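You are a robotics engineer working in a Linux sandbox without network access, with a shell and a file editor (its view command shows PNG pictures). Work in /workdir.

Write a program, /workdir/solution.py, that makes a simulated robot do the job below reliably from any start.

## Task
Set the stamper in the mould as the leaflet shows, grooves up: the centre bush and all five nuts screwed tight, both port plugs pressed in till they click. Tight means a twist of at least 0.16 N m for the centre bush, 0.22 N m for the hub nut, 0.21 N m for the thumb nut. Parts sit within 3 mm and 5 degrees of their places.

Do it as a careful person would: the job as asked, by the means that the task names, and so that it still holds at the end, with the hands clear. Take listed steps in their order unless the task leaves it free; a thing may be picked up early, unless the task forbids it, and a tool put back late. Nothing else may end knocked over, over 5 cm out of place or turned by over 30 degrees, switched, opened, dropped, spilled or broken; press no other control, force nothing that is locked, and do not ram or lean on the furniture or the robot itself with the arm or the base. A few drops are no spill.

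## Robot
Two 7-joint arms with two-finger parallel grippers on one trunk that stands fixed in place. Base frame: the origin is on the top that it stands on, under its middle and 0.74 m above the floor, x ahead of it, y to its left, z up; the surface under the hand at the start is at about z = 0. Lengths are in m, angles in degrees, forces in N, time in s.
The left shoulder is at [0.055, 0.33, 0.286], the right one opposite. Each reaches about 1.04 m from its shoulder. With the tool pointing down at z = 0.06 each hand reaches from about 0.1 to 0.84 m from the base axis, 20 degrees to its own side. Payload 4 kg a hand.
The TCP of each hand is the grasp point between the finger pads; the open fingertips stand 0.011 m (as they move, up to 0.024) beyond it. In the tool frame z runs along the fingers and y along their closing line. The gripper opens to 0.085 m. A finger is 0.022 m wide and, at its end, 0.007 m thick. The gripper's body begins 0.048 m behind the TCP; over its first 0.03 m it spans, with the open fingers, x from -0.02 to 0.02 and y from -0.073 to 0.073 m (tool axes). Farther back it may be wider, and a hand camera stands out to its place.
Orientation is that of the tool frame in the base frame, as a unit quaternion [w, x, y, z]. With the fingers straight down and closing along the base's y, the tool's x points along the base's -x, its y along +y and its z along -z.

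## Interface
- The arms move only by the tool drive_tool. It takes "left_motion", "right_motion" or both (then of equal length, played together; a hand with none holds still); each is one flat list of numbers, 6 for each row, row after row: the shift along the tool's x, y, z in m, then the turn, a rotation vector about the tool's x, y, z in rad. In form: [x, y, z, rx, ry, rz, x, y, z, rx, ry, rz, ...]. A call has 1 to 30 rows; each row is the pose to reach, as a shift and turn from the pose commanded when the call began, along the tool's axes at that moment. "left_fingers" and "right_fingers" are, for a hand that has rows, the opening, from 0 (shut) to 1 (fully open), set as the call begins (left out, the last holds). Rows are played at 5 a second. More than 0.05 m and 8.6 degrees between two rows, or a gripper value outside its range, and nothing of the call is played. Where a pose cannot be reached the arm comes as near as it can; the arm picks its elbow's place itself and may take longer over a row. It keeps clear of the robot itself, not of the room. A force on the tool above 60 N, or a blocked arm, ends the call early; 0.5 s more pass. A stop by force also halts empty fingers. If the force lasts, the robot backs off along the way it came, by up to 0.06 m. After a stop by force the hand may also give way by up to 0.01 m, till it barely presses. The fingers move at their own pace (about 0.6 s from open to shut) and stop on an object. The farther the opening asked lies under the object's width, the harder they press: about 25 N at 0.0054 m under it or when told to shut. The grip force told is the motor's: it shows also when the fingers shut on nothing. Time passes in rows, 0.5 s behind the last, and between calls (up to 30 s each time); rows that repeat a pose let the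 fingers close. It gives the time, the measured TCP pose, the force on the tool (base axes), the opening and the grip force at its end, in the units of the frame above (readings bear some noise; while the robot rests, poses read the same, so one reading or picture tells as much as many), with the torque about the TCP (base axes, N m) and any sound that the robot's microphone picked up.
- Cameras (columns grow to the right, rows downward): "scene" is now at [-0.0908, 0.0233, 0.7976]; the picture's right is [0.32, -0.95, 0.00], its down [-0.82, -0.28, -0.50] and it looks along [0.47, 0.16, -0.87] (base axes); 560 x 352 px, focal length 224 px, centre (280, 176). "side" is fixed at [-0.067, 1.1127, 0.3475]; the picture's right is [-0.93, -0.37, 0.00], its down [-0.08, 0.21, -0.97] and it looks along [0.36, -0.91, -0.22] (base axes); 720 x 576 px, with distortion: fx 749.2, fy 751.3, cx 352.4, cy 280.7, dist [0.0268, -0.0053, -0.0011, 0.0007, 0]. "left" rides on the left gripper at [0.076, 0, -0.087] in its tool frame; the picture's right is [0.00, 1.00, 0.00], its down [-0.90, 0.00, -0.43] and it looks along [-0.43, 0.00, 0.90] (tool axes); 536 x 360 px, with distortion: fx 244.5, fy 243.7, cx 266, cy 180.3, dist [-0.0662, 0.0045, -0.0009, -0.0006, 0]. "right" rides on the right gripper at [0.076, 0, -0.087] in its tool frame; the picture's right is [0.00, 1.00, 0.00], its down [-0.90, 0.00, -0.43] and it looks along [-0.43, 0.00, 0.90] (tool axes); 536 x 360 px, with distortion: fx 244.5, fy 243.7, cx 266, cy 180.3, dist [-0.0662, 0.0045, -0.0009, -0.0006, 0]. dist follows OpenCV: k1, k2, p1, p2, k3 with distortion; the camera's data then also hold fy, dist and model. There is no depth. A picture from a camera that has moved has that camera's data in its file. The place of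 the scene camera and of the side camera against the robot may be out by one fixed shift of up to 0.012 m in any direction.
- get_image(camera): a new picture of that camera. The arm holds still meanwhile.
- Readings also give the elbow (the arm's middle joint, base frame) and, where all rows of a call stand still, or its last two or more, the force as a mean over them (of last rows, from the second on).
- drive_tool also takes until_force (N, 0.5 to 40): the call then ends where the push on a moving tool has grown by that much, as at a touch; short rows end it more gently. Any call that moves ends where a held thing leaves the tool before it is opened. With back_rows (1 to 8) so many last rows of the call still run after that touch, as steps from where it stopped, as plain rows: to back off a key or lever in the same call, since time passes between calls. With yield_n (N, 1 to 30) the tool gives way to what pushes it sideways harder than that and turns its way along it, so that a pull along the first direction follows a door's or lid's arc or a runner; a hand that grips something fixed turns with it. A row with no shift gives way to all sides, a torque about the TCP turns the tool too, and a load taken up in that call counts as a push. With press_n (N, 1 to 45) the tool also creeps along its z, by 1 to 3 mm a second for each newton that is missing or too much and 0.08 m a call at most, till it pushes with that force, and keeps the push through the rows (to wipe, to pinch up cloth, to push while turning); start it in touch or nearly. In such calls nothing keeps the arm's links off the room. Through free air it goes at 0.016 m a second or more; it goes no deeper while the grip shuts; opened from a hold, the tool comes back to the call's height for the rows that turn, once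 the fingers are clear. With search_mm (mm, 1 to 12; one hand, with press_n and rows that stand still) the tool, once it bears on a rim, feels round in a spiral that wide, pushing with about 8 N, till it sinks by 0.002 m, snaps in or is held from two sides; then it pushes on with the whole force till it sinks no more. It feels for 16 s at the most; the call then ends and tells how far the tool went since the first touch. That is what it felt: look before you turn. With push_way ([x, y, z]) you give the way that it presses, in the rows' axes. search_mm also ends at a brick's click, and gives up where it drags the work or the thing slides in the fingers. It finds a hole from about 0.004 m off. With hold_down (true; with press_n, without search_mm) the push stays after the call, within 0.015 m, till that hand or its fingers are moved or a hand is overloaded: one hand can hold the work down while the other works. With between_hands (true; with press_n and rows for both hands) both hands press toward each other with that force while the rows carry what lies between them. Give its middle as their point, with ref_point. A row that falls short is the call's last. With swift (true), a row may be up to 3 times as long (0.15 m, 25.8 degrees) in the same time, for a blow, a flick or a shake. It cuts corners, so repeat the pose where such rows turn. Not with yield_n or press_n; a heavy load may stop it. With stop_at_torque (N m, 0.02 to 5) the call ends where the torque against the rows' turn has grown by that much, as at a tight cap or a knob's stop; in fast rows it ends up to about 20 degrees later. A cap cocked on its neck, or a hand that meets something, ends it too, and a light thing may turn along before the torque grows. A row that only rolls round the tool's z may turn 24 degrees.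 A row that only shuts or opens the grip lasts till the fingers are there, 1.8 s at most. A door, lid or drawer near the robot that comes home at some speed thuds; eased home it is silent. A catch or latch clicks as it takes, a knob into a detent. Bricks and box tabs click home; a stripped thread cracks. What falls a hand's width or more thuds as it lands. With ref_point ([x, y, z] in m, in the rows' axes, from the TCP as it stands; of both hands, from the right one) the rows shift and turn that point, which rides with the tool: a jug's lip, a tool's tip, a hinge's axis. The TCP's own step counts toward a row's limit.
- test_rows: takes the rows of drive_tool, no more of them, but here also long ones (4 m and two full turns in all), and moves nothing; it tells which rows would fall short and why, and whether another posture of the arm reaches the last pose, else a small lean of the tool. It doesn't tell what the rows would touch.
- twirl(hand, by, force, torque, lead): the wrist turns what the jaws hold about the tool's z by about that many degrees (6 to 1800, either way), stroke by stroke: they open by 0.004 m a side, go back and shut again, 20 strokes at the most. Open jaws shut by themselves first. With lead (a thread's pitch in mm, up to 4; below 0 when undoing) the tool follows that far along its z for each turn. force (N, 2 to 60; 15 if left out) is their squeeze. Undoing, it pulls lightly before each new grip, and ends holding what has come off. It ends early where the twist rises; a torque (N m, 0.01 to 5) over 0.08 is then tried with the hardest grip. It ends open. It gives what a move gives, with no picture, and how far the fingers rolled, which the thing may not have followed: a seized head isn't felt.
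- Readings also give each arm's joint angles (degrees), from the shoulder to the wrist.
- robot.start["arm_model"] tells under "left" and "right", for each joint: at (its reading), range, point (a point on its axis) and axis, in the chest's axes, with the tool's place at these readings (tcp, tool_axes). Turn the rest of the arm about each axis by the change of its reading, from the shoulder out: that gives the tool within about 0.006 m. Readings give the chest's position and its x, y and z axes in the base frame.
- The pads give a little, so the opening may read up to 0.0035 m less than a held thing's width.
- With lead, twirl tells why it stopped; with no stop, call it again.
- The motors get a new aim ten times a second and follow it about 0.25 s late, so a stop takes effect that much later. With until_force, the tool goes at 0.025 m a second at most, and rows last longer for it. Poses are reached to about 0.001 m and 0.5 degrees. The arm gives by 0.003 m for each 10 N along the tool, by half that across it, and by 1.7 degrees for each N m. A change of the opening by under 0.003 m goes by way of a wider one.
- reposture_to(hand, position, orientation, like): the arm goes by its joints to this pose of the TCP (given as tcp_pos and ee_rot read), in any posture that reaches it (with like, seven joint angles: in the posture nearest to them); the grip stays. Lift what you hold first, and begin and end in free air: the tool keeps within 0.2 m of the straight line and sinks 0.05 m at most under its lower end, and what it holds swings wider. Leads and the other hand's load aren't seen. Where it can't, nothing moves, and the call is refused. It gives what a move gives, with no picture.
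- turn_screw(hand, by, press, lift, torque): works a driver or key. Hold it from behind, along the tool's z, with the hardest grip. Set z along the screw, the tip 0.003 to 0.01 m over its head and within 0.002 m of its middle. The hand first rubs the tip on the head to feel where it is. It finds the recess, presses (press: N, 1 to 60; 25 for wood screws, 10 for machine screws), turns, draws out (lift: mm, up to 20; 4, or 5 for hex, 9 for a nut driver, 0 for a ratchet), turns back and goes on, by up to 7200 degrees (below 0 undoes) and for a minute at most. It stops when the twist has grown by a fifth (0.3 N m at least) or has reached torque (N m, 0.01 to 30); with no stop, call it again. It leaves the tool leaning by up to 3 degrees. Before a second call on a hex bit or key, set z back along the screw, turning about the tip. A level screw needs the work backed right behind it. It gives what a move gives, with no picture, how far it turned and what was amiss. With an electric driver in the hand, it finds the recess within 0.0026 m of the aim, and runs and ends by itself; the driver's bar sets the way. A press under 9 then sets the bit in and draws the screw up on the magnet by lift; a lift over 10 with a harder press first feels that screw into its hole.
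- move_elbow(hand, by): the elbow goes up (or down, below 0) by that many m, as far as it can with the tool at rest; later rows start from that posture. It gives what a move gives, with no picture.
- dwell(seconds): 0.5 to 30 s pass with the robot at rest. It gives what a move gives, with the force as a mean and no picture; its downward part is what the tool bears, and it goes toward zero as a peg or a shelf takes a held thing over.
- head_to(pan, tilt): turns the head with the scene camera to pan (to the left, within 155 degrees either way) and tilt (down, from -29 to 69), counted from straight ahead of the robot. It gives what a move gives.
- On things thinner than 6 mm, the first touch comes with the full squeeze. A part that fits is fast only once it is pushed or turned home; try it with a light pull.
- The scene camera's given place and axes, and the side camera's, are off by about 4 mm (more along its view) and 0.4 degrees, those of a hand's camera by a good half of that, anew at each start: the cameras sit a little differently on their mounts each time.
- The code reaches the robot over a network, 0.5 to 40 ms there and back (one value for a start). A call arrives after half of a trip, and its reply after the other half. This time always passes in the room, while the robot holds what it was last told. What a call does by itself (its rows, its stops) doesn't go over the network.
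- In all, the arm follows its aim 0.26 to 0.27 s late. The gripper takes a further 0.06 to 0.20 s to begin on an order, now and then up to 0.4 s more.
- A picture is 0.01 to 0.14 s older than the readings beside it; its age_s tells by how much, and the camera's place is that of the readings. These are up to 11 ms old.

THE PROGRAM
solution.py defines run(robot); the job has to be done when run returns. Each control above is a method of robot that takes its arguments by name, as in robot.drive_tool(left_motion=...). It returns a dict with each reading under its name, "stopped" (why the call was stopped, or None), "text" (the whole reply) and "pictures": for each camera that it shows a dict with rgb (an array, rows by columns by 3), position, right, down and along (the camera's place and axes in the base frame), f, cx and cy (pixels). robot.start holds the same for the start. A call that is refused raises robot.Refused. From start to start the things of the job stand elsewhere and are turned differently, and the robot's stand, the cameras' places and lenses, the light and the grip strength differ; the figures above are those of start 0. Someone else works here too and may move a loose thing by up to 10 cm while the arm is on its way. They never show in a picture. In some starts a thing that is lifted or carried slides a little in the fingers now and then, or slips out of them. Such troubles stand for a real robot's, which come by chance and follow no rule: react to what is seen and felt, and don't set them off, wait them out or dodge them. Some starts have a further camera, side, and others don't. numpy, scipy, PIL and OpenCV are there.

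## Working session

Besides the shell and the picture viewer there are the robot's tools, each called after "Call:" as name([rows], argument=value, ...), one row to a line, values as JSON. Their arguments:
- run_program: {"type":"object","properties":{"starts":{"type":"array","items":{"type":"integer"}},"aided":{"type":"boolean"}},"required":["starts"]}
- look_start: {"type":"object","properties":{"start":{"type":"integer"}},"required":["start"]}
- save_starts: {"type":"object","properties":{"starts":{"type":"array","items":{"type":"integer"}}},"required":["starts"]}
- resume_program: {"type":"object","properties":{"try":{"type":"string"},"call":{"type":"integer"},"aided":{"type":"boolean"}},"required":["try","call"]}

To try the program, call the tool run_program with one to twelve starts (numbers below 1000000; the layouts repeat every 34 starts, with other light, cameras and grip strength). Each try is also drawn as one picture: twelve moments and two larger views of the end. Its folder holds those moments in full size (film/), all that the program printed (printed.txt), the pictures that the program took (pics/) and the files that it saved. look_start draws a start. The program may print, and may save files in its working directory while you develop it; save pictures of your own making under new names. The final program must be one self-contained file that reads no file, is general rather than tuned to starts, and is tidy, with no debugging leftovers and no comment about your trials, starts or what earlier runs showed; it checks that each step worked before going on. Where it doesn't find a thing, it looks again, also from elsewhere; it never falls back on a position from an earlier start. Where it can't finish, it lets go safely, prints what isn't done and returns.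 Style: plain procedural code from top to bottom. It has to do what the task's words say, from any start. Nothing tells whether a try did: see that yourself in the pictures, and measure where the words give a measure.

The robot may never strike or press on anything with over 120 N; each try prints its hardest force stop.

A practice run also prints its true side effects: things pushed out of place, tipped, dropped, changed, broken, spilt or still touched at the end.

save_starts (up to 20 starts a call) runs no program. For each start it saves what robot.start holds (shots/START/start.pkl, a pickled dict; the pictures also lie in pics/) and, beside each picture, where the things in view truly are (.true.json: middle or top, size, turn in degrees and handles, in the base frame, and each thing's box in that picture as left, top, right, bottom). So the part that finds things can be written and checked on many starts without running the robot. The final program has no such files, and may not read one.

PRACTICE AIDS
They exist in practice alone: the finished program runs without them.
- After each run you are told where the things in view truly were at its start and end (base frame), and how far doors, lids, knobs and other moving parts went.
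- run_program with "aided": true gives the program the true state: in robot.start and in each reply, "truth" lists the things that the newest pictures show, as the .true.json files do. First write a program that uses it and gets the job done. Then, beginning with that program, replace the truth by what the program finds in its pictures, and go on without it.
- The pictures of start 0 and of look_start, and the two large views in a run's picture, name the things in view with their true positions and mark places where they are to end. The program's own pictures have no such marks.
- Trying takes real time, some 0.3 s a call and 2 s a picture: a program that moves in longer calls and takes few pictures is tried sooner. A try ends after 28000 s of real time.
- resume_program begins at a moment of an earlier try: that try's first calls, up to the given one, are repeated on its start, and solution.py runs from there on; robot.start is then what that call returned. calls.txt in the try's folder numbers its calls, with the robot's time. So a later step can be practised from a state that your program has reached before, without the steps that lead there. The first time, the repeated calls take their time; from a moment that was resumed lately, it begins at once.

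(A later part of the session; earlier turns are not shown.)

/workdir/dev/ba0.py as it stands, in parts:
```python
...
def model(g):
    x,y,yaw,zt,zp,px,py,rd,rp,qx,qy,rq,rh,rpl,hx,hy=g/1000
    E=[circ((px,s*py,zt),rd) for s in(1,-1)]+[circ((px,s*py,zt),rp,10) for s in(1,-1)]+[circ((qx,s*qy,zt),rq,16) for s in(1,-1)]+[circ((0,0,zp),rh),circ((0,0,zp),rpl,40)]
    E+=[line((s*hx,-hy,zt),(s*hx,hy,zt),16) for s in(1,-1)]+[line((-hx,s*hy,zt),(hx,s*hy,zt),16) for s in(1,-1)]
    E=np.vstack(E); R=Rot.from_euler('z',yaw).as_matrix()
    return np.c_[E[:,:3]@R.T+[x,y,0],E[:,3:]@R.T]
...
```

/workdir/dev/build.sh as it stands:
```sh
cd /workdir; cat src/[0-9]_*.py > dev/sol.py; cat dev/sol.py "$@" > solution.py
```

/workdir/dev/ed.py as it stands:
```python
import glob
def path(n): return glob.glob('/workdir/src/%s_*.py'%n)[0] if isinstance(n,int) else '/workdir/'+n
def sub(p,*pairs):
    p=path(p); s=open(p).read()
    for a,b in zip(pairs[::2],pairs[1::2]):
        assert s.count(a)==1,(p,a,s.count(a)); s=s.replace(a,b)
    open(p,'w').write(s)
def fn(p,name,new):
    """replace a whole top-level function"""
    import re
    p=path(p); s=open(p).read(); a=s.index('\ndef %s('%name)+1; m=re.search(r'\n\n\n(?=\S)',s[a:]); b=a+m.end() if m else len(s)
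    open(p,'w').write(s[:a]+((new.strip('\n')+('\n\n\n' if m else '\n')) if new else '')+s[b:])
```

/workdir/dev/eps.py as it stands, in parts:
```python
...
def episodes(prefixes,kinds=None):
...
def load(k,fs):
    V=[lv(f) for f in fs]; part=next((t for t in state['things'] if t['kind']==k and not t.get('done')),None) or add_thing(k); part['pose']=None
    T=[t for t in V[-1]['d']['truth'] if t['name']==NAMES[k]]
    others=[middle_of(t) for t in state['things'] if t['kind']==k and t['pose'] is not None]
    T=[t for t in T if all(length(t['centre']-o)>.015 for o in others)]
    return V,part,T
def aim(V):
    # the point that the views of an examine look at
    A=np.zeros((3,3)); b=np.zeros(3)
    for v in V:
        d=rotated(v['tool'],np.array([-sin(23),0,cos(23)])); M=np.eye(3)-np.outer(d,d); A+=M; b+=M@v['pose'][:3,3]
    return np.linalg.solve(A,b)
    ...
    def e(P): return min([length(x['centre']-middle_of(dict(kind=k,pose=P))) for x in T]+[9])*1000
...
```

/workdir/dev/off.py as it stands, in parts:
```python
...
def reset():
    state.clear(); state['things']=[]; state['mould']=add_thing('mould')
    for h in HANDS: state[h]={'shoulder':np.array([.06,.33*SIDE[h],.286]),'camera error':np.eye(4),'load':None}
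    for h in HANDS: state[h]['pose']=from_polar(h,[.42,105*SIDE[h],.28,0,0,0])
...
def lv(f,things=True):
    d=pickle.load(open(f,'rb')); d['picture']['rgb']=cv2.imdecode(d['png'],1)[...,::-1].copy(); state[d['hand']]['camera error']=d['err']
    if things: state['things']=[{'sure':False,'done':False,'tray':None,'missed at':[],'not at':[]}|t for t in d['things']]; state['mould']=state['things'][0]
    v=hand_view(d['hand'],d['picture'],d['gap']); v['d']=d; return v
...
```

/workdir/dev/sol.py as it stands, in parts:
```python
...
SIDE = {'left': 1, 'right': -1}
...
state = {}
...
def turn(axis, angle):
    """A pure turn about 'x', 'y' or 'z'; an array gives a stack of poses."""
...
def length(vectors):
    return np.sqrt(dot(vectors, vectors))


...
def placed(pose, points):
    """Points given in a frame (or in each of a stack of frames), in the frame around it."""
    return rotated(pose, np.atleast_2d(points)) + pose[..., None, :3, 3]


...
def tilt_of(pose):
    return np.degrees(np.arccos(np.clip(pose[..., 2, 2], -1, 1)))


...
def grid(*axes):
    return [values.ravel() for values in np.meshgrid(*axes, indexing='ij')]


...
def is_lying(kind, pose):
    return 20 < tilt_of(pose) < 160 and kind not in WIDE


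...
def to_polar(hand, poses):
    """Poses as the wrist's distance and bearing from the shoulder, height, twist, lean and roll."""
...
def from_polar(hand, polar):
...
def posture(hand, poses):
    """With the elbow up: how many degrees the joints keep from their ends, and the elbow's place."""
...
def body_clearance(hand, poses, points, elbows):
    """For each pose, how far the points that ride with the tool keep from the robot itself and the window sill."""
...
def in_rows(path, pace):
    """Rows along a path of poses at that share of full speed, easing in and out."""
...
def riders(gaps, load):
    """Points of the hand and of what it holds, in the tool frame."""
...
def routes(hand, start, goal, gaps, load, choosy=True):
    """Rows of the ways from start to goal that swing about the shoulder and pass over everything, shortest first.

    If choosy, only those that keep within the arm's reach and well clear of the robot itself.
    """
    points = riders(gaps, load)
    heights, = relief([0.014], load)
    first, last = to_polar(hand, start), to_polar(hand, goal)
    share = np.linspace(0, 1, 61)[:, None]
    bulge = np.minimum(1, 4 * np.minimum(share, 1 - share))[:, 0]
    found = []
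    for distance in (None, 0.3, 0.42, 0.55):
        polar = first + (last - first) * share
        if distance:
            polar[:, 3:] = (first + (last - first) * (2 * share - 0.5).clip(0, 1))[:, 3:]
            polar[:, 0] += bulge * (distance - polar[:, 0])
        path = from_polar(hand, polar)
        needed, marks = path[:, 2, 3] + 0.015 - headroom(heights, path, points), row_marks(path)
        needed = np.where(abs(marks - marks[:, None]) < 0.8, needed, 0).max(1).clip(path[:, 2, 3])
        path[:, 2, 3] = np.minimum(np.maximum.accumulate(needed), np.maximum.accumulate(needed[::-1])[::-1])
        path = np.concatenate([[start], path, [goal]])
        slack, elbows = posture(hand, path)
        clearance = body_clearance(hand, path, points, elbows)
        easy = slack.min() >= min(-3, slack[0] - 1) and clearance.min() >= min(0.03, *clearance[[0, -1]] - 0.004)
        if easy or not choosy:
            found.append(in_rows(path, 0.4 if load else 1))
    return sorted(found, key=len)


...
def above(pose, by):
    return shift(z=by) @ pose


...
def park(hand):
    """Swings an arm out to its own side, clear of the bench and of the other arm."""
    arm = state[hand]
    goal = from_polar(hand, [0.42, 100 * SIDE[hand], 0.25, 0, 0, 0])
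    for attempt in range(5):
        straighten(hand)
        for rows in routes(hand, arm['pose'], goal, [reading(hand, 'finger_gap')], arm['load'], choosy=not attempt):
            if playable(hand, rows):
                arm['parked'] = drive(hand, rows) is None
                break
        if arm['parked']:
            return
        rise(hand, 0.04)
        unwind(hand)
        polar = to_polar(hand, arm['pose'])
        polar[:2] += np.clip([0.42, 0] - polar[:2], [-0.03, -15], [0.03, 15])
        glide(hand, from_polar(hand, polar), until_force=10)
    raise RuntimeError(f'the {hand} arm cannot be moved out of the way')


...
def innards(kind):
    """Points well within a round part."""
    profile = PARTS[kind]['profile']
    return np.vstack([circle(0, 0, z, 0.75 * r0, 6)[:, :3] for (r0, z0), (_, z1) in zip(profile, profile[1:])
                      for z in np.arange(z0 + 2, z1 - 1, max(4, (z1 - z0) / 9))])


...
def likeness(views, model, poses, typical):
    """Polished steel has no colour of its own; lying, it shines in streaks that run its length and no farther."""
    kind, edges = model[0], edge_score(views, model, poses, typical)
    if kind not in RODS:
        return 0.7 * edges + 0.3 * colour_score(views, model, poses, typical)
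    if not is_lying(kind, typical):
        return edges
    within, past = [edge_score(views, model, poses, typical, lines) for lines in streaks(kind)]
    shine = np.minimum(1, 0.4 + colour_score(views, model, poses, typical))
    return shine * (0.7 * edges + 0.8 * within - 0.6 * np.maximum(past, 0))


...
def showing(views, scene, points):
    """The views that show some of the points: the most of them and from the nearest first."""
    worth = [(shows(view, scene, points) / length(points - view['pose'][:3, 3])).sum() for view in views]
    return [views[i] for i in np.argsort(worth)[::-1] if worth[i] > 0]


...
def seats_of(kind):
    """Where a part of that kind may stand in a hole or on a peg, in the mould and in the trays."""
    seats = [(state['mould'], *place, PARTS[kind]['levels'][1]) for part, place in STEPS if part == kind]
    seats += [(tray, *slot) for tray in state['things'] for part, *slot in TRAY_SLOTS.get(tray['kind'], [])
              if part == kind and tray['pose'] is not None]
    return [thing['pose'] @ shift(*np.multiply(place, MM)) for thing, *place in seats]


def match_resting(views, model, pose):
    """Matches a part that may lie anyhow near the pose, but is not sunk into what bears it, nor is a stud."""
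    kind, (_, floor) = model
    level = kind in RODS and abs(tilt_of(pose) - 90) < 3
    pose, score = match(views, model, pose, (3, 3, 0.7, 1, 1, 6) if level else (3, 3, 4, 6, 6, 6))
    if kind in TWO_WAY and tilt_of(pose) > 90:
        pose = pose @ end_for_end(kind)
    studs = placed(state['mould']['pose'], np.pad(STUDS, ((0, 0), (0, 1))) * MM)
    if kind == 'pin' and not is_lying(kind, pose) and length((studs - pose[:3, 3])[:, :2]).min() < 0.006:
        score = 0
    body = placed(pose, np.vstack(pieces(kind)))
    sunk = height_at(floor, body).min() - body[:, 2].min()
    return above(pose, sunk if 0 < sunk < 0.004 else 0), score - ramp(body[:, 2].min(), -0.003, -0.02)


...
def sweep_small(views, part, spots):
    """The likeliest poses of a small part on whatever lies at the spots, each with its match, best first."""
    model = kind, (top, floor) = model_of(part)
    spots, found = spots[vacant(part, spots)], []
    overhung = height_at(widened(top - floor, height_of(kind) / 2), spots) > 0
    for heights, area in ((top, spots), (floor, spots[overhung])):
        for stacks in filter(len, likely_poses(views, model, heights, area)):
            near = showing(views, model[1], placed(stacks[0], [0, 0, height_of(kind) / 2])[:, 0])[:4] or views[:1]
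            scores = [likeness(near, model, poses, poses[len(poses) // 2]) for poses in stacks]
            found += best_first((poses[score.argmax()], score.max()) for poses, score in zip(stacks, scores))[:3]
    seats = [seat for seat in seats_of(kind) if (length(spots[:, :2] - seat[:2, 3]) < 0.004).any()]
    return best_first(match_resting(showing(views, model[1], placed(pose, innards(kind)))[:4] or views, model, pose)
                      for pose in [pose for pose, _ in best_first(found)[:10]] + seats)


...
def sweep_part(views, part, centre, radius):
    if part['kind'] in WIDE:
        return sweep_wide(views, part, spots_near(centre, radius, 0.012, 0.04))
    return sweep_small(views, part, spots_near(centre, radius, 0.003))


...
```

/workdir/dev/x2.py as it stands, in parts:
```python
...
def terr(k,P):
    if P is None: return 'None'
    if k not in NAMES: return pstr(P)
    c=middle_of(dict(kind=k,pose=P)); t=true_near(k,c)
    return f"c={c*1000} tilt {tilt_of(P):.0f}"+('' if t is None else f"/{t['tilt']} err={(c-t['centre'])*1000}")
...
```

```bash
cd /workdir; python3 - <<'E'
import sys; sys.path.insert(0,'dev')
from ed import *
sub(3,'''def match_resting(views, model, pose):''','''def cocked_in(views, model, seat):
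    """The likeliest pose of a part that leans to one side with its foot in the mouth of the seat."""
    lift, yaw, tilt = grid(np.arange(0.006, 0.02, 0.004), range(0, 360, 10), range(8, 33, 4))
    poses = above(seat, lift) @ turn('z', yaw) @ turn('y', tilt) @ turn('z', -yaw)
    near = showing(views, model[1], placed(seat, innards(model[0])))[:4] or views
    return poses[likeness(near, model, poses, above(seat, 0.012)).argmax()]


def match_resting(views, model, pose):''',
'''    seats = [seat for seat in seats_of(kind) if (length(spots[:, :2] - seat[:2, 3]) < 0.004).any()]
''','''    seats = [seat for seat in seats_of(kind) if (length(spots[:, :2] - seat[:2, 3]) < 0.004).any()]
    seats += [cocked_in(views, model, seat) for seat in seats if kind == 'pillar']
''')
sub(2,'''    for distance in (None, 0.3, 0.42, 0.55):
        polar = first + (last - first) * share
        if distance:
            polar[:, 3:] = (first + (last - first) * (2 * share - 0.5).clip(0, 1))[:, 3:]
''','''    # Besides the direct way: to a set distance from the shoulder first, and only there turn, or turn and swing.
    for distance, later in ((None, []), (0.3, [3, 4, 5]), (0.42, [3, 4, 5]), (0.55, [3, 4, 5]), (0.45, [1, 3, 4, 5])):
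        polar = first + (last - first) * share
        if distance:
            polar[:, later] = (first + (last - first) * (2 * share - 0.5).clip(0, 1))[:, later]
''',
'''        polar[:2] += np.clip([0.42, 0] - polar[:2], [-0.03, -15], [0.03, 15])
''','''        swing = 15 * (polar[0] < 0.5)  # stretched out, the arm would sweep into the wall
        polar[:2] += np.clip([0.42, 0] - polar[:2], [-0.06, -swing], [0.03, swing])
''')
E
cd dev; sh build.sh; cat > t17.py <<'E'
from eps import *
reset()
E=[e for e in episodes(['030_start127'],['pillar']) if e[2]=='examine']
for name,k,w,fs,st in E:
    V,part,T=load(k,fs); t=time.time()
    R=sweep_part(V,part,aim(V),.04)
    print(name,[('%.2f'%s,terr(V[-1]['d']['truth'],k,p)) for p,s in R[:2]],'%.1fs'%(time.time()-t))
E
python3 t17.py; python3 t16.py 030:127:919:pillar
```

```text
030:127:919 [('0.49', '[ 0.   0.4 -0.1] tilt 23/23'), ('0.22', '[-23.6  37.1 -47.1] tilt 77/23')] 1.5s
030:127:1082 [('0.33', '[ -39.9 -194.6  -16.3] tilt 78/23'), ('0.28', '[ -29.5 -190.8  -13.8] tilt 89/23')] 2.2s
030:127:1129 [('0.78', '[ 0.6  0.5 -0.3] tilt 90/90'), ('0.77', '[ 0.6  0.4 -0.3] tilt 90/90')] 2.9s
030:127:919 0.49 [ 0.   0.4 -0.1] tilt 23/23
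030:127:919:pillar rel [ 83.43 119.61  64.92] axis [-0.04 -0.38  0.92] r3 0s 
```

```bash
cd /workdir; python3 - <<'E'
import sys; sys.path.insert(0,'dev')
from ed import *
sub(3,'''    if not is_lying(kind, typical):
        return edges
''','''    if abs(tilt_of(typical) - 90) > (62 if kind == 'pillar' else 70):
        return edges
''')
E
cd dev; sh build.sh; python3 t17.py; cat > t18.py <<'E'
from off import *
v=lv(sorted(glob.glob('/workdir/runs/030_start130/v*.pkl'))[-1]) if 0 else None
fs=[f for f in sorted(glob.glob('/workdir/runs/030_start130/v*.pkl')) if int(f[-8:-4])==181]
v=lv(fs[0]); h='right'
start=above(v['tool'],0.052); state[h]['pose']=start
goal=from_polar(h,[0.42,100*SIDE[h],0.25,0,0,0])
print(to_polar(h,start))
for ch in (True,False):
    for r in routes(h,start,goal,[0.027],None,ch): print(ch,len(r),r[:,2,3].max(),posture(h,r)[0].min())
E
python3 t18.py; (time python3 lay.py 0 1 2 3) 2>&1 | tail -12 | cut -c1-250
```

```text
030:127:919 [('0.76', '[ 0.   0.4 -0.1] tilt 23/23'), ('0.22', '[-23.6  37.1 -47.1] tilt 77/23')] 1.5s
030:127:1082 [('0.33', '[ -39.9 -194.6  -16.3] tilt 78/23'), ('0.28', '[ -29.5 -190.8  -13.8] tilt 89/23')] 2.2s
030:127:1129 [('0.78', '[ 0.6  0.5 -0.3] tilt 90/90'), ('0.77', '[ 0.6  0.4 -0.3] tilt 90/90')] 2.9s
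[  0.71  63.39   0.11 -63.08  71.18  -0.26]
False 41 0.32117250779457873 -10.291583898154911
False 42 0.32117250779457873 3.0083925665476983
False 46 0.3272426559988316 1.4714679541605165
False 123 2.0392841385497102 -13.111399819788971
False 125 2.040488328734964 -16.292128481282305
0 [0.36 0.23] 1.11 7 s
1 [0.36 0.03] 1.03 7 s
2 [ 0.36 -0.17] 1.07 thumb nut(-82, -82)r3.3 thumb nut(-82, -82)r3.5 7 s
3 [ 0.36 -0.27] 1.08 thumb nut(-82, -82)r1.5 red plug:r20/20>r45 15 s

real	0m35.197s
user	0m34.783s
sys	0m0.278s
```

```bash
cd /workdir; python3 - <<'E'
import sys; sys.path.insert(0,'dev')
from ed import *
sub(2,'''    If choosy, only those that keep within the arm's reach and well clear of the robot itself.
''','''    Those that leave the arm's easy reach or come near the robot itself are last or, if choosy, left out.
''','''            found.append(in_rows(path, 0.4 if load else 1))
    return sorted(found, key=len)
''','''            found.append((in_rows(path, 0.4 if load else 1), easy))
    return [rows for rows, _ in sorted(found, key=lambda way: (not way[1], len(way[0])))]
''')
E
cd dev; sh build.sh; cat >> t18.py <<'E'
for k in range(3):
    print('attempt',k)
    for r in routes(h,start,goal,[0.027],None,False):
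        s,e=posture(h,r); c=body_clearance(h,r,riders([.027],None),e); print(len(r),'%.2f %.1f %.3f'%(r[:,2,3].max(),s.min(),c.min()),c.argmin(),r[c.argmin(),:3,3])
    polar=to_polar(h,above(start,.04)); polar[0]-=.06; start=from_polar(h,polar)
E
python3 t18.py
```

```text
[  0.71  63.39   0.11 -63.08  71.18  -0.26]
False 41 0.32117250779457873 -10.291583898154911
False 42 0.32117250779457873 3.0083925665476983
False 46 0.3272426559988316 1.4714679541605165
False 123 2.0392841385497102 -13.111399819788971
False 125 2.040488328734964 -16.292128481282305
attempt 0
41 0.32 -10.3 0.004 9 [0.71 0.06 0.32]
42 0.32 3.0 -0.026 11 [ 0.74 -0.04  0.32]
46 0.33 1.5 0.010 18 [ 0.7  -0.29  0.33]
123 2.04 -13.1 -0.020 6 [0.73 0.18 0.32]
125 2.04 -16.3 -0.011 5 [0.72 0.25 0.33]
attempt 1
38 0.32 -10.5 0.028 8 [0.68 0.02 0.32]
41 0.32 2.3 -0.007 11 [ 0.72 -0.1   0.32]
44 0.33 0.3 0.011 16 [ 0.7  -0.27  0.33]
122 2.04 -13.1 -0.025 8 [0.74 0.06 0.34]
123 2.04 -14.7 0.001 6 [0.71 0.17 0.36]
attempt 2
35 0.30 -10.5 0.053 7 [ 0.66 -0.06  0.3 ]
38 0.32 2.8 0.011 10 [ 0.7  -0.17  0.32]
42 0.33 -1.6 0.010 14 [ 0.7  -0.29  0.33]
120 2.04 -12.9 -0.008 98 [ 0.72 -0.53  0.25]
120 2.04 -13.1 -0.017 7 [0.73 0.   0.33]
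```

```bash
cd /workdir; python3 - <<'E'
import sys; sys.path.insert(0,'dev')
from ed import *
sub(2,'''            found.append((in_rows(path, 0.4 if load else 1), easy))
    return [rows for rows, _ in sorted(found, key=lambda way: (not way[1], len(way[0])))]
''','''            found.append((in_rows(path, 0.4 if load else 1), np.inf if easy else min(clearance.min(), 0.03)))
    return [rows for rows, _ in sorted(found, key=lambda way: (-way[1], len(way[0])))]
''')
E
awk 'length>120' src/*.py; cd dev; sh build.sh; python3 t18.py | head -12; (time python3 lay.py $(seq 0 33)) 2>&1 | cut -c1-200
```

```text
[  0.71  63.39   0.11 -63.08  71.18  -0.26]
False 46 0.3272426559988316 1.4714679541605165
False 41 0.32117250779457873 -10.291583898154911
False 125 2.040488328734964 -16.292128481282305
False 123 2.0392841385497102 -13.111399819788971
False 42 0.32117250779457873 3.0083925665476983
attempt 0
46 0.33 1.5 0.010 18 [ 0.7  -0.29  0.33]
41 0.32 -10.3 0.004 9 [0.71 0.06 0.32]
125 2.04 -16.3 -0.011 5 [0.72 0.25 0.33]
123 2.04 -13.1 -0.020 6 [0.73 0.18 0.32]
42 0.32 3.0 -0.026 11 [ 0.74 -0.04  0.32]
0 [0.36 0.23] 1.11 7 s
1 [0.36 0.03] 1.03 7 s
2 [ 0.36 -0.17] 1.07 thumb nut(-82, -82)r3.3 thumb nut(-82, -82)r3.5 7 s
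3 [ 0.36 -0.27] 1.08 thumb nut(-82, -82)r1.5 red plug:r20/20>r45 15 s
4 [ 0.36 -0.27] 1.05 thumb nut(-82, -82)r1.5 8 s
5 [0.36 0.08] 1.10 7 s
6 [0.36 0.23] 1.11 red plug:l45/45>l40 14 s
7 [0.36 0.23] 1.01 7 s
8 [ 0.31 -0.07] 1.10 7 s
9 [0.36 0.23] 1.05 7 s
10 [ 0.36 -0.17] 1.12 thumb nut(-82, -82)r3.3 thumb nut(-82, -82)r3.5 7 s
11 [ 0.36 -0.17] 1.11 thumb nut(-82, -82)r3.3 thumb nut(-82, -82)r3.5 red plug:r32 7 s
12 [0.36 0.08] 1.09 7 s
13 [ 0.36 -0.17] 1.04 thumb nut(-82, -82)r3.3 thumb nut(-82, -82)r3.5 6 s
14 [ 0.36 -0.12] 1.11 red plug:r32 7 s
15 [ 0.36 -0.17] 1.04 thumb nut(-82, -82)r3.3 thumb nut(-82, -82)r3.5 red plug:l30 7 s
16 [ 0.36 -0.17] 1.06 thumb nut(-82, -82)r3.3 thumb nut(-82, -82)r3.5 red plug:r40 6 s
17 [ 0.36 -0.07] 1.09 7 s
18 [0.36 0.03] 1.07 6 s
19 [ 0.36 -0.02] 1.07 7 s
20 [0.36 0.23] 1.10 7 s
21 [ 0.36 -0.17] 1.07 thumb nut(-82, -82)r3.3 thumb nut(-82, -82)r3.5 red plug:r32 7 s
22 [ 0.36 -0.27] 1.02 thumb nut(-82, -82)r1.5 7 s
23 [0.36 0.23] 1.09 7 s
24 [ 0.36 -0.17] 1.07 thumb nut(-82, -82)r3.3 thumb nut(-82, -82)r3.5 7 s
25 [ 0.36 -0.27] 1.08 thumb nut(-82, -82)r1.5 red plug:l40 7 s
26 [0.36 0.03] 1.06 red plug:r40/50>l30 17 s
27 [ 0.36 -0.07] 1.07 7 s
28 [ 0.36 -0.07] 1.12 red plug:r32 7 s
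29 [0.36 0.23] 1.09 6 s
30 [ 0.36 -0.12] 1.11 7 s
31 [ 0.36 -0.27] 1.05 thumb nut(-82, -82)r1.5 7 s
32 [0.31 0.03] 1.11 7 s
33 [ 0.36 -0.17] 1.09 thumb nut(-82, -82)r3.3 thumb nut(-82, -82)r3.5 7 s

real	4m18.639s
user	4m11.373s
sys	0m5.416s
```

```bash
cd /workdir; sh dev/build.sh; wc solution.py; grep -c DEV solution.py; python3 -c "import solution"; cp solution.py keep/solution_031.py; rm -rf keep/src_031; cp -r src keep/src_031; df -h /workdir | tail -1
```

```text
 1970 12653 97008 solution.py
0
/dev/vda        252G   12G   70G  15% /
```

Call:
run_program(starts=[134,135,136,137,138,139,140,141,142,143], aided=false)

```text
start 134: the program ran to its end; ended at 1744 s after 583 calls; force stops 0; side effects: none; picture: runs/031_start134/film.png
truly, at the start (base frame, m): guide pillar middle [0.228, 0.491, 0.053], turned 84.0 degrees; guide pillar middle [0.221, 0.431, 0.053], turned 84.0 degrees; nickel stamper middle [0.395, 0.343, 0.051], turned 91.0 degrees; centre pin middle [0.215, 0.371, 0.042], turned 84.0 degrees; clamp ring middle [0.376, -0.311, 0.031], turned -87.0 degrees; spacer sleeve middle [0.173, 0.446, 0.042], turned 84.0 degrees; spacer sleeve middle [0.167, 0.397, 0.042], turned 84.0 degrees; spacer sleeve middle [0.162, 0.347, 0.042], turned 84.0 degrees; spacer sleeve middle [0.157, 0.297, 0.042], turned 84.0 degrees; centre bush middle [0.209, 0.301, 0.053], turned 84.0 degrees; hub nut middle [0.211, -0.221, 0.033], turned 93.0 degrees; thumb nut middle [0.16, -0.183, 0.034], turned 88.0 degrees; thumb nut middle [0.158, -0.233, 0.034], turned 88.0 degrees; thumb nut middle [0.156, -0.283, 0.034], turned 88.0 degrees; thumb nut middle [0.155, -0.333, 0.034], turned 88.0 degrees; red port plug middle [0.172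, -0.447, 0.017], turned 175.0 degrees
truly, at the end (base frame, m): guide pillar middle [0.393, 0.165, 0.055], turned 14.0 degrees; guide pillar middle [0.395, -0.105, 0.055], turned 4.0 degrees; nickel stamper middle [0.309, 0.03, 0.065], turned 66.0 degrees; centre pin middle [0.309, 0.03, 0.066], turned 48.0 degrees; clamp ring middle [0.309, 0.03, 0.065], turned -90.0 degrees; spacer sleeve middle [0.227, 0.113, 0.044], turned -37.0 degrees; spacer sleeve middle [0.391, -0.052, 0.044], turned 94.0 degrees; spacer sleeve middle [0.226, -0.052, 0.044], turned 106.0 degrees; spacer sleeve middle [0.391, 0.112, 0.044], turned 134.0 degrees; centre bush middle [0.309, 0.03, 0.055], turned 70.0 degrees; hub nut middle [0.309, 0.03, 0.078], turned 75.0 degrees; thumb nut middle [0.391, 0.112, 0.079], turned 110.0 degrees; thumb nut middle [0.227, -0.052, 0.079], turned 88.0 degrees; thumb nut middle [0.391, -0.052, 0.079], turned 65.0 degrees; thumb nut middle [0.227, 0.112, 0.079], turned 74.0 degrees; red port plug middle [0.264, 0.165, 0.031], turned -55.0 degrees
The stamper is set.

start 135: the program ran to its end; ended at 1931 s after 574 calls; force stops 0; side effects: none; picture: runs/031_start135/film.png
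truly, at the start (base frame, m): guide pillar middle [0.212, 0.203, 0.053], turned 82.0 degrees; guide pillar middle [0.203, 0.143, 0.053], turned 82.0 degrees; nickel stamper middle [0.397, 0.187, 0.051], turned 117.0 degrees; centre pin middle [0.195, 0.084, 0.042], turned 82.0 degrees; clamp ring middle [0.442, -0.484, 0.031], turned -91.0 degrees; spacer sleeve middle [0.155, 0.16, 0.042], turned 82.0 degrees; spacer sleeve middle [0.148, 0.111, 0.042], turned 82.0 degrees; spacer sleeve middle [0.141, 0.061, 0.042], turned 82.0 degrees; spacer sleeve middle [0.135, 0.012, 0.042], turned 82.0 degrees; centre bush middle [0.187, 0.014, 0.053], turned 82.0 degrees; hub nut middle [0.255, -0.436, 0.033], turned -11.0 degrees; thumb nut middle [0.205, -0.406, 0.034], turned 90.0 degrees; thumb nut middle [0.205, -0.456, 0.034], turned 90.0 degrees; thumb nut middle [0.205, -0.506, 0.034], turned 90.0 degrees; thumb nut middle [0.204, -0.556, 0.034], turned 90.0 degrees; red port plug middle [0.359, -0.621, 0.017], turned 77.0 degrees
truly, at the end (base frame, m): guide pillar middle [0.443, -0.035, 0.055], turned 42.0 degrees; guide pillar middle [0.444, -0.305, 0.055], turned -17.0 degrees; nickel stamper middle [0.359, -0.17, 0.065], turned 76.0 degrees; centre pin middle [0.359, -0.17, 0.066], turned 93.0 degrees; clamp ring middle [0.359, -0.17, 0.065], turned 0.0 degrees; spacer sleeve middle [0.277, -0.088, 0.044], turned 82.0 degrees; spacer sleeve middle [0.441, -0.252, 0.044], turned 11.0 degrees; spacer sleeve middle [0.277, -0.251, 0.044], turned 82.0 degrees; spacer sleeve middle [0.441, -0.088, 0.044], turned 95.0 degrees; centre bush middle [0.359, -0.17, 0.055], turned 93.0 degrees; hub nut middle [0.359, -0.17, 0.078], turned -31.0 degrees; thumb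 nut middle [0.441, -0.088, 0.079], turned 88.0 degrees; thumb nut middle [0.277, -0.252, 0.079], turned 86.0 degrees; thumb nut middle [0.441, -0.252, 0.079], turned 123.0 degrees; thumb nut middle [0.277, -0.088, 0.079], turned 151.0 degrees; red port plug middle [0.314, -0.035, 0.031], turned -143.0 degrees
The stamper is set.

start 136: the program ran to its end; ended at 1929 s after 699 calls; force stops 0; side effects: none; picture: runs/031_start136/film.png
truly, at the start (base frame, m): guide pillar middle [0.235, 0.635, 0.053], turned 78.0 degrees; guide pillar middle [0.222, 0.576, 0.053], turned 78.0 degrees; nickel stamper middle [0.434, 0.537, 0.051], turned 85.0 degrees; centre pin middle [0.209, 0.518, 0.042], turned 78.0 degrees; clamp ring middle [0.446, -0.091, 0.031], turned -90.0 degrees; spacer sleeve middle [0.175, 0.597, 0.042], turned 78.0 degrees; spacer sleeve middle [0.164, 0.548, 0.042], turned 78.0 degrees; spacer sleeve middle [0.153, 0.499, 0.042], turned 78.0 degrees; spacer sleeve middle [0.143, 0.45, 0.042], turned 78.0 degrees; centre bush middle [0.189, 0.428, 0.053], turned 146.0 degrees; hub nut middle [0.296, -0.082, 0.033], turned -120.0 degrees; thumb nut middle [0.241, -0.005, 0.034], turned 91.0 degrees; thumb nut middle [0.241, -0.055, 0.034], turned 91.0 degrees; thumb nut middle [0.242, -0.105, 0.034], turned 91.0 degrees; thumb nut middle [0.242, -0.155, 0.034], turned 91.0 degrees; red port plug middle [0.326, -0.236, 0.028], turned 31.0 degrees
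truly, at the end (base frame, m): guide pillar middle [0.444, 0.365, 0.055], turned 40.0 degrees; guide pillar middle [0.444, 0.095, 0.055], turned 136.0 degrees; nickel stamper middle [0.359, 0.23, 0.065], turned 25.0 degrees; centre pin middle [0.359, 0.23, 0.066], turned 23.0 degrees; clamp ring middle [0.36, 0.23, 0.065], turned -90.0 degrees; spacer sleeve middle [0.277, 0.312, 0.044], turned 47.0 degrees; spacer sleeve middle [0.441, 0.148, 0.044], turned -17.0 degrees; spacer sleeve middle [0.277, 0.147, 0.044], turned 60.0 degrees; spacer sleeve middle [0.441, 0.312, 0.044], turned 100.0 degrees; centre bush middle [0.359, 0.23, 0.055], turned 86.0 degrees; hub nut middle [0.359, 0.23, 0.078], turned -112.0 degrees; thumb nut middle [0.441, 0.312, 0.079], turned 118.0 degrees; thumb nut middle [0.277, 0.148, 0.079], turned 90.0 degrees; thumb nut middle [0.441, 0.148, 0.079], turned 99.0 degrees; thumb nut middle [0.277, 0.312, 0.079], turned 127.0 degrees; red port plug middle [0.314, 0.365, 0.031], turned -93.0 degrees
The stamper is set.

start 137: the program ran to its end; ended at 1714 s after 558 calls; force stops 0; side effects: none; picture: runs/031_start137/film.png
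truly, at the start (base frame, m): guide pillar middle [0.259, 0.482, 0.053], turned 81.0 degrees; guide pillar middle [0.249, 0.423, 0.053], turned 81.0 degrees; nickel stamper middle [0.421, 0.343, 0.051], turned 87.0 degrees; centre pin middle [0.239, 0.364, 0.042], turned 81.0 degrees; clamp ring middle [0.433, -0.243, 0.031], turned -90.0 degrees; spacer sleeve middle [0.201, 0.441, 0.042], turned 81.0 degrees; spacer sleeve middle [0.193, 0.391, 0.042], turned 81.0 degrees; spacer sleeve middle [0.185, 0.342, 0.042], turned 81.0 degrees; spacer sleeve middle [0.177, 0.293, 0.042], turned 81.0 degrees; centre bush middle [0.236, 0.283, 0.053], turned -11.0 degrees; hub nut middle [0.233, -0.234, 0.033], turned 85.0 degrees; thumb nut middle [0.186, -0.18, 0.034], turned 85.0 degrees; thumb nut middle [0.181, -0.23, 0.034], turned 85.0 degrees; thumb nut middle [0.177, -0.279, 0.034], turned 85.0 degrees; thumb nut middle [0.173, -0.329, 0.034], turned 85.0 degrees; red port plug middle [0.414, -0.421, 0.017], turned -57.0 degrees
truly, at the end (base frame, m): guide pillar middle [0.444, 0.165, 0.055], turned 11.0 degrees; guide pillar middle [0.444, -0.105, 0.055], turned 11.0 degrees; nickel stamper middle [0.359, 0.03, 0.065], turned 67.0 degrees; centre pin middle [0.359, 0.03, 0.066], turned 47.0 degrees; clamp ring middle [0.359, 0.03, 0.065], turned -90.0 degrees; spacer sleeve middle [0.276, 0.112, 0.044], turned 20.0 degrees; spacer sleeve middle [0.441, -0.052, 0.044], turned -39.0 degrees; spacer sleeve middle [0.277, -0.053, 0.044], turned 99.0 degrees; spacer sleeve middle [0.441, 0.112, 0.044], turned 131.0 degrees; centre bush middle [0.359, 0.03, 0.055], turned -28.0 degrees; hub nut middle [0.359, 0.03, 0.078], turned 53.0 degrees; thumb nut middle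 [0.441, 0.112, 0.079], turned 97.0 degrees; thumb nut middle [0.277, -0.052, 0.079], turned 68.0 degrees; thumb nut middle [0.441, -0.052, 0.079], turned 61.0 degrees; thumb nut middle [0.277, 0.112, 0.079], turned 91.0 degrees; red port plug middle [0.314, 0.165, 0.031], turned 22.0 degrees
The stamper is set.

start 138: the program ran to its end; ended at 2004 s after 720 calls; force stops 0; side effects: none; picture: runs/031_start138/film.png
truly, at the start (base frame, m): guide pillar middle [0.202, 0.264, 0.053], turned 112.0 degrees; guide pillar middle [0.224, 0.208, 0.053], turned 112.0 degrees; nickel stamper middle [0.484, 0.18, 0.051], turned 86.0 degrees; centre pin middle [0.246, 0.152, 0.042], turned 112.0 degrees; clamp ring middle [0.476, -0.513, 0.031], turned -89.0 degrees; spacer sleeve middle [0.173, 0.199, 0.042], turned 112.0 degrees; spacer sleeve middle [0.192, 0.152, 0.042], turned 112.0 degrees; spacer sleeve middle [0.21, 0.106, 0.042], turned 112.0 degrees; spacer sleeve middle [0.229, 0.059, 0.042], turned 112.0 degrees; centre bush middle [0.273, 0.088, 0.053], turned 112.0 degrees; hub nut middle [0.292, -0.436, 0.033], turned 91.0 degrees; thumb nut middle [0.239, -0.387, 0.034], turned 91.0 degrees; thumb nut middle [0.24, -0.437, 0.034], turned 91.0 degrees; thumb nut middle [0.241, -0.487, 0.034], turned 91.0 degrees; thumb nut middle [0.242, -0.537, 0.034], turned 91.0 degrees; red port plug middle [0.414, -0.345, 0.017], turned -42.0 degrees
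truly, at the end (base frame, m): guide pillar middle [0.445, -0.035, 0.055], turned 72.0 degrees; guide pillar middle [0.444, -0.305, 0.055], turned 77.0 degrees; nickel stamper middle [0.36, -0.17, 0.065], turned 36.0 degrees; centre pin middle [0.359, -0.17, 0.066], turned 80.0 degrees; clamp ring middle [0.359, -0.169, 0.065], turned 0.0 degrees; spacer sleeve middle [0.277, -0.088, 0.044], turned 62.0 degrees; spacer sleeve middle [0.441, -0.251, 0.044], turned 24.0 degrees; spacer sleeve middle [0.277, -0.252, 0.044], turned 60.0 degrees; spacer sleeve middle [0.441, -0.087, 0.044], turned 82.0 degrees; centre bush middle [0.359, -0.17, 0.055], turned 97.0 degrees; hub nut middle [0.359, -0.17, 0.078], turned 94.0 degrees; thumb nut middle [0.441, -0.088, 0.079], turned 109.0 degrees; thumb nut middle [0.277, -0.252, 0.079], turned 85.0 degrees; thumb nut middle [0.441, -0.252, 0.079], turned 106.0 degrees; thumb nut middle [0.277, -0.088, 0.079], turned 139.0 degrees; red port plug middle [0.314, -0.035, 0.031], turned -42.0 degrees
The stamper is set.

start 139: the program ran to its end; ended at 1690 s after 546 calls; force stops 0; side effects: none; picture: runs/031_start139/film.png
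truly, at the start (base frame, m): guide pillar middle [0.302, 0.169, 0.053], turned 90.0 degrees; guide pillar middle [0.302, 0.109, 0.053], turned 90.0 degrees; nickel stamper middle [0.45, 0.049, 0.051], turned 91.0 degrees; centre pin middle [0.302, 0.049, 0.042], turned 90.0 degrees; clamp ring middle [0.424, -0.607, 0.031], turned -81.0 degrees; spacer sleeve middle [0.252, 0.119, 0.042], turned 90.0 degrees; spacer sleeve middle [0.252, 0.069, 0.042], turned 90.0 degrees; spacer sleeve middle [0.252, 0.019, 0.042], turned 90.0 degrees; spacer sleeve middle [0.251, -0.031, 0.042], turned 90.0 degrees; centre bush middle [0.303, -0.021, 0.053], turned 90.0 degrees; hub nut middle [0.212, -0.561, 0.033], turned 104.0 degrees; thumb nut middle [0.149, -0.525, 0.034], turned 104.0 degrees; thumb nut middle [0.162, -0.574, 0.034], turned 104.0 degrees; thumb nut middle [0.174, -0.622, 0.034], turned 104.0 degrees; thumb nut middle [0.186, -0.671, 0.034], turned 104.0 degrees; red port plug middle [0.121, -0.715, 0.011], turned -88.0 degrees
truly, at the end (base frame, m): guide pillar middle [0.445, -0.135, 0.055], turned 60.0 degrees; guide pillar middle [0.445, -0.405, 0.055], turned -11.0 degrees; nickel stamper middle [0.36, -0.27, 0.065], turned 41.0 degrees; centre pin middle [0.359, -0.27, 0.066], turned 35.0 degrees; clamp ring middle [0.359, -0.27, 0.065], turned -90.0 degrees; spacer sleeve middle [0.277, -0.189, 0.044], turned 39.0 degrees; spacer sleeve middle [0.441, -0.352, 0.044], turned -9.0 degrees; spacer sleeve middle [0.278, -0.352, 0.044], turned 51.0 degrees; spacer sleeve middle [0.441, -0.188, 0.044], turned 51.0 degrees; centre bush middle [0.359, -0.27, 0.055], turned 51.0 degrees; hub nut middle [0.359, -0.27, 0.078], turned 139.0 degrees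; thumb nut middle [0.441, -0.188, 0.079], turned 167.0 degrees; thumb nut middle [0.277, -0.352, 0.079], turned 130.0 degrees; thumb nut middle [0.441, -0.352, 0.079], turned 130.0 degrees; thumb nut middle [0.277, -0.188, 0.079], turned -169.0 degrees; red port plug middle [0.314, -0.135, 0.031], turned -84.0 degrees
The stamper is set.

start 140: the program ran to its end; ended at 2006 s after 767 calls; force stops 0; side effects: none; picture: runs/031_start140/film.png
truly, at the start (base frame, m): guide pillar middle [0.185, 0.176, 0.053], turned 104.0 degrees; guide pillar middle [0.199, 0.118, 0.053], turned 104.0 degrees; nickel stamper middle [0.421, 0.042, 0.051], turned 76.0 degrees; centre pin middle [0.214, 0.06, 0.042], turned 104.0 degrees; clamp ring middle [0.441, -0.616, 0.031], turned -90.0 degrees; spacer sleeve middle [0.148, 0.115, 0.042], turned 104.0 degrees; spacer sleeve middle [0.161, 0.067, 0.042], turned 104.0 degrees; spacer sleeve middle [0.173, 0.018, 0.042], turned 104.0 degrees; spacer sleeve middle [0.185, -0.03, 0.042], turned 104.0 degrees; centre bush middle [0.233, 0.01, 0.053], turned 85.0 degrees; hub nut middle [0.272, -0.605, 0.033], turned 120.0 degrees; thumb nut middle [0.207, -0.496, 0.034], turned 95.0 degrees; thumb nut middle [0.212, -0.546, 0.034], turned 95.0 degrees; thumb nut middle [0.216, -0.596, 0.034], turned 95.0 degrees; thumb nut middle [0.22, -0.646, 0.034], turned 95.0 degrees; red port plug middle [0.195, -0.307, 0.017], turned 13.0 degrees
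truly, at the end (base frame, m): guide pillar middle [0.444, -0.134, 0.055], turned 54.0 degrees; guide pillar middle [0.445, -0.405, 0.055], turned -6.0 degrees; nickel stamper middle [0.36, -0.27, 0.065], turned 44.0 degrees; centre pin middle [0.359, -0.27, 0.066], turned 35.0 degrees; clamp ring middle [0.36, -0.27, 0.065], turned 0.0 degrees; spacer sleeve middle [0.277, -0.187, 0.044], turned 54.0 degrees; spacer sleeve middle [0.442, -0.352, 0.044], turned -2.0 degrees; spacer sleeve middle [0.278, -0.352, 0.044], turned 109.0 degrees; spacer sleeve middle [0.441, -0.187, 0.044], turned 52.0 degrees; hub nut middle [0.359, -0.27, 0.078], turned 147.0 degrees; thumb nut middle [0.441, -0.188, 0.079], turned 144.0 degrees; thumb nut middle [0.277, -0.352, 0.079], turned 105.0 degrees; thumb nut middle [0.441, -0.352, 0.079], turned 121.0 degrees; thumb nut middle [0.277, -0.188, 0.079], turned 175.0 degrees; red port plug middle [0.314, -0.135, 0.031], turned -67.0 degrees; blue port plug middle [0.314, -0.405, 0.031], turned 134.0 degrees
The stamper is set.

start 141: the program ran to its end; ended at 1702 s after 547 calls; force stops 0; side effects: none; picture: runs/031_start141/film.png
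truly, at the start (base frame, m): guide pillar middle [0.28, 0.499, 0.053], turned 82.0 degrees; guide pillar middle [0.272, 0.44, 0.053], turned 82.0 degrees; nickel stamper middle [0.471, 0.432, 0.051], turned 93.0 degrees; centre pin middle [0.264, 0.381, 0.042], turned 82.0 degrees; clamp ring middle [0.448, -0.21, 0.031], turned -87.0 degrees; spacer sleeve middle [0.224, 0.457, 0.042], turned 82.0 degrees; spacer sleeve middle [0.217, 0.407, 0.042], turned 82.0 degrees; spacer sleeve middle [0.21, 0.358, 0.042], turned 82.0 degrees; spacer sleeve middle [0.203, 0.308, 0.042], turned 82.0 degrees; centre bush middle [0.256, 0.311, 0.053], turned 82.0 degrees; hub nut middle [0.241, -0.361, 0.033], turned 58.0 degrees; thumb nut middle [0.232, -0.151, 0.034], turned 93.0 degrees; thumb nut middle [0.235, -0.201, 0.034], turned 93.0 degrees; thumb nut middle [0.237, -0.251, 0.034], turned 93.0 degrees; thumb nut middle [0.24, -0.301, 0.034], turned 93.0 degrees; red port plug middle [0.189, -0.154, 0.017], turned -129.0 degrees
truly, at the end (base frame, m): guide pillar middle [0.444, 0.215, 0.055], turned 12.0 degrees; guide pillar middle [0.444, -0.055, 0.055], turned 12.0 degrees; nickel stamper middle [0.359, 0.08, 0.065], turned 43.0 degrees; centre pin middle [0.359, 0.08, 0.066], turned 40.0 degrees; clamp ring middle [0.359, 0.081, 0.065], turned -90.0 degrees; spacer sleeve middle [0.277, 0.162, 0.044], turned 19.0 degrees; spacer sleeve middle [0.441, -0.002, 0.044], turned -38.0 degrees; spacer sleeve middle [0.278, -0.002, 0.044], turned 92.0 degrees; spacer sleeve middle [0.442, 0.162, 0.044], turned 112.0 degrees; centre bush middle [0.359, 0.08, 0.055], turned 55.0 degrees; hub nut middle [0.359, 0.08, 0.078], turned 123.0 degrees; thumb nut middle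 [0.441, 0.162, 0.079], turned 106.0 degrees; thumb nut middle [0.277, -0.002, 0.079], turned 101.0 degrees; thumb nut middle [0.441, -0.002, 0.079], turned 93.0 degrees; thumb nut middle [0.277, 0.162, 0.079], turned 111.0 degrees; red port plug middle [0.314, 0.215, 0.031], turned -39.0 degrees
The stamper is set.

start 142: the program ran to its end; ended at 1797 s after 592 calls; force stops 0; side effects: none; picture: runs/031_start142/film.png
truly, at the start (base frame, m): guide pillar middle [0.245, 0.617, 0.053], turned 76.0 degrees; guide pillar middle [0.231, 0.558, 0.053], turned 76.0 degrees; nickel stamper middle [0.446, 0.587, 0.051], turned 100.0 degrees; centre pin middle [0.217, 0.5, 0.042], turned 76.0 degrees; clamp ring middle [0.406, -0.068, 0.031], turned -94.0 degrees; spacer sleeve middle [0.185, 0.58, 0.042], turned 76.0 degrees; spacer sleeve middle [0.173, 0.531, 0.042], turned 76.0 degrees; spacer sleeve middle [0.162, 0.483, 0.042], turned 76.0 degrees; spacer sleeve middle [0.15, 0.434, 0.042], turned 76.0 degrees; centre bush middle [0.203, 0.432, 0.053], turned 76.0 degrees; hub nut middle [0.179, -0.021, 0.033], turned 99.0 degrees; thumb nut middle [0.12, 0.021, 0.034], turned 99.0 degrees; thumb nut middle [0.127, -0.029, 0.034], turned 99.0 degrees; thumb nut middle [0.135, -0.078, 0.034], turned 99.0 degrees; thumb nut middle [0.142, -0.128, 0.034], turned 99.0 degrees; red port plug middle [0.141, -0.254, 0.017], turned 139.0 degrees
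truly, at the end (base frame, m): guide pillar middle [0.444, 0.365, 0.055], turned 47.0 degrees; guide pillar middle [0.444, 0.095, 0.055], turned -13.0 degrees; nickel stamper middle [0.36, 0.23, 0.065], turned 50.0 degrees; centre pin middle [0.359, 0.23, 0.066], turned 16.0 degrees; clamp ring middle [0.36, 0.23, 0.065], turned -90.0 degrees; spacer sleeve middle [0.277, 0.311, 0.044], turned 47.0 degrees; spacer sleeve middle [0.441, 0.148, 0.044], turned -16.0 degrees; spacer sleeve middle [0.277, 0.149, 0.044], turned 50.0 degrees; spacer sleeve middle [0.442, 0.312, 0.044], turned 96.0 degrees; centre bush middle [0.359, 0.23, 0.055], turned 24.0 degrees; hub nut middle [0.359, 0.23, 0.078], turned 119.0 degrees; thumb nut middle [0.441, 0.312, 0.079], turned 147.0 degrees; thumb nut middle [0.277, 0.148, 0.079], turned 108.0 degrees; thumb nut middle [0.441, 0.148, 0.079], turned 99.0 degrees; thumb nut middle [0.277, 0.312, 0.079], turned 145.0 degrees; red port plug middle [0.314, 0.365, 0.031], turned -107.0 degrees
The stamper is set.

start 143: the program ran to its end; ended at 1728 s after 569 calls; force stops 0; side effects: none; picture: runs/031_start143/film.png
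truly, at the start (base frame, m): guide pillar middle [0.276, 0.639, 0.053], turned 86.0 degrees; guide pillar middle [0.272, 0.579, 0.053], turned 86.0 degrees; nickel stamper middle [0.429, 0.514, 0.051], turned 91.0 degrees; centre pin middle [0.267, 0.519, 0.042], turned 86.0 degrees; clamp ring middle [0.37, -0.041, 0.031], turned -95.0 degrees; spacer sleeve middle [0.223, 0.593, 0.042], turned 86.0 degrees; spacer sleeve middle [0.219, 0.543, 0.042], turned 86.0 degrees; spacer sleeve middle [0.215, 0.493, 0.042], turned 86.0 degrees; spacer sleeve middle [0.211, 0.443, 0.042], turned 86.0 degrees; centre bush middle [0.264, 0.449, 0.053], turned 86.0 degrees; hub nut middle [0.184, -0.009, 0.033], turned 93.0 degrees; thumb nut middle [0.13, 0.038, 0.034], turned 93.0 degrees; thumb nut middle [0.132, -0.012, 0.034], turned 93.0 degrees; thumb nut middle [0.135, -0.062, 0.034], turned 93.0 degrees; thumb nut middle [0.138, -0.112, 0.034], turned 93.0 degrees; red port plug middle [0.18, 0.108, 0.017], turned -151.0 degrees
truly, at the end (base frame, m): guide pillar middle [0.443, 0.365, 0.055], turned 56.0 degrees; guide pillar middle [0.444, 0.095, 0.055], turned -4.0 degrees; nickel stamper middle [0.359, 0.23, 0.065], turned 54.0 degrees; centre pin middle [0.359, 0.23, 0.066], turned 13.0 degrees; clamp ring middle [0.359, 0.23, 0.065], turned -90.0 degrees; spacer sleeve middle [0.277, 0.312, 0.044], turned 65.0 degrees; spacer sleeve middle [0.441, 0.148, 0.044], turned -5.0 degrees; spacer sleeve middle [0.277, 0.148, 0.044], turned 35.0 degrees; spacer sleeve middle [0.441, 0.312, 0.044], turned 105.0 degrees; centre bush middle [0.359, 0.23, 0.055], turned 35.0 degrees; hub nut middle [0.359, 0.23, 0.078], turned 108.0 degrees; thumb nut middle [0.441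, 0.312, 0.079], turned 128.0 degrees; thumb nut middle [0.277, 0.148, 0.079], turned 116.0 degrees; thumb nut middle [0.441, 0.148, 0.079], turned 114.0 degrees; thumb nut middle [0.277, 0.312, 0.079], turned 138.0 degrees; red port plug middle [0.314, 0.365, 0.031], turned -21.0 degrees
The stamper is set.
```

```bash
cd /workdir; ls runs/031_start134; ls runs/031_start134/pics | tail -4; tail -12 runs/031_start134/calls.txt | cut -c1-260; cat runs/031_start134/printed.txt | cut -c1-300| tail; python3 -c "
from PIL import Image; print(Image.open('runs/031_start134/film.png').size, Image.open(sorted(__import__('glob').glob('runs/031_start134/film/*'))[-1]).size)"; cat dev/P; cat dev/cr.py
```

```text
calls.txt
film
film.png
pics
printed.txt
solution.py
622_left.json
622_left.png
629_left.json
629_left.png
572 1727.0 s drive_tool
573 1727.1 s get_image
574 1727.3 s test_rows
575 1729.2 s drive_tool
576 1730.0 s drive_tool
577 1731.5 s drive_tool
578 1733.9 s drive_tool
579 1736.0 s drive_tool
580 1736.1 s get_image
581 1737.4 s drive_tool
582 1737.5 s test_rows
583 1743.6 s drive_tool
The stamper is set.
(1280, 1000) (640, 400)
#!/usr/bin/env python3
# dev/P run n0 n1: TCP places of a clean run's pictures
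import json,glob,sys,os,numpy as np
os.chdir('/workdir/runs/'+sys.argv[1].replace(':','_start'))
F=sorted(glob.glob('pics/*.json'),key=lambda f:int(f[5:].split('_')[0])); o=[]
for f in F:
    n=int(f[5:].split('_')[0]); d=json.load(open(f))
    if int(sys.argv[2])<=n<=int(sys.argv[3]) and ('left' in f or 'right' in f):
        R=np.c_[d['right'],d['down'],d['along']]; M=np.array([[0,-0.90266,-0.43035],[1,0,0],[0,-0.43035,0.90266]]); T=R@M.T; p=np.array(d['position'])-T@[.0756,0,-.0869]
        o.append(f"{n}{f.split('_')[1][0]}({p[0]*1e3:.0f},{p[1]*1e3:.0f},{p[2]*1e3:.0f})")
print(' '.join(o))
# cr.py run:start n n n ... [p=x,y,z] : pictures of a clean run
from off import *
def pic(run,n):
    f=glob.glob(f'/workdir/runs/{run}/pics/{n:03d}_*.json')[0]; d=json.load(open(f)); d['rgb']=cv2.imread(f[:-4]+'png')[...,::-1].copy(); return f.split('_')[-1][:-5],d
def cv(run,n,gap=FULL_GAP):
    h,d=pic(run,n); return hand_view(h,d,gap)
if __name__=='__main__':
    o=dict(a.split('=') for a in sys.argv if '=' in a); run=sys.argv[1].replace(':','_start'); ims=[]
    for n in [int(a) for a in sys.argv[2:] if '=' not in a]:
        v=cv(run,n); c=(project(v,np.array([o['p'].split(',')],float)*MM)[0],int(o.get('r',75))) if 'p' in o else None
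        im=draw(v,[],float(o.get('s',1.4 if c else .6)),c,False); cv2.putText(im,str(n),(2,12),0,.45,(0,255,255)); ims.append(im)
    tile(ims,int(o.get('n',6 if 'p' in o else 4)))
```

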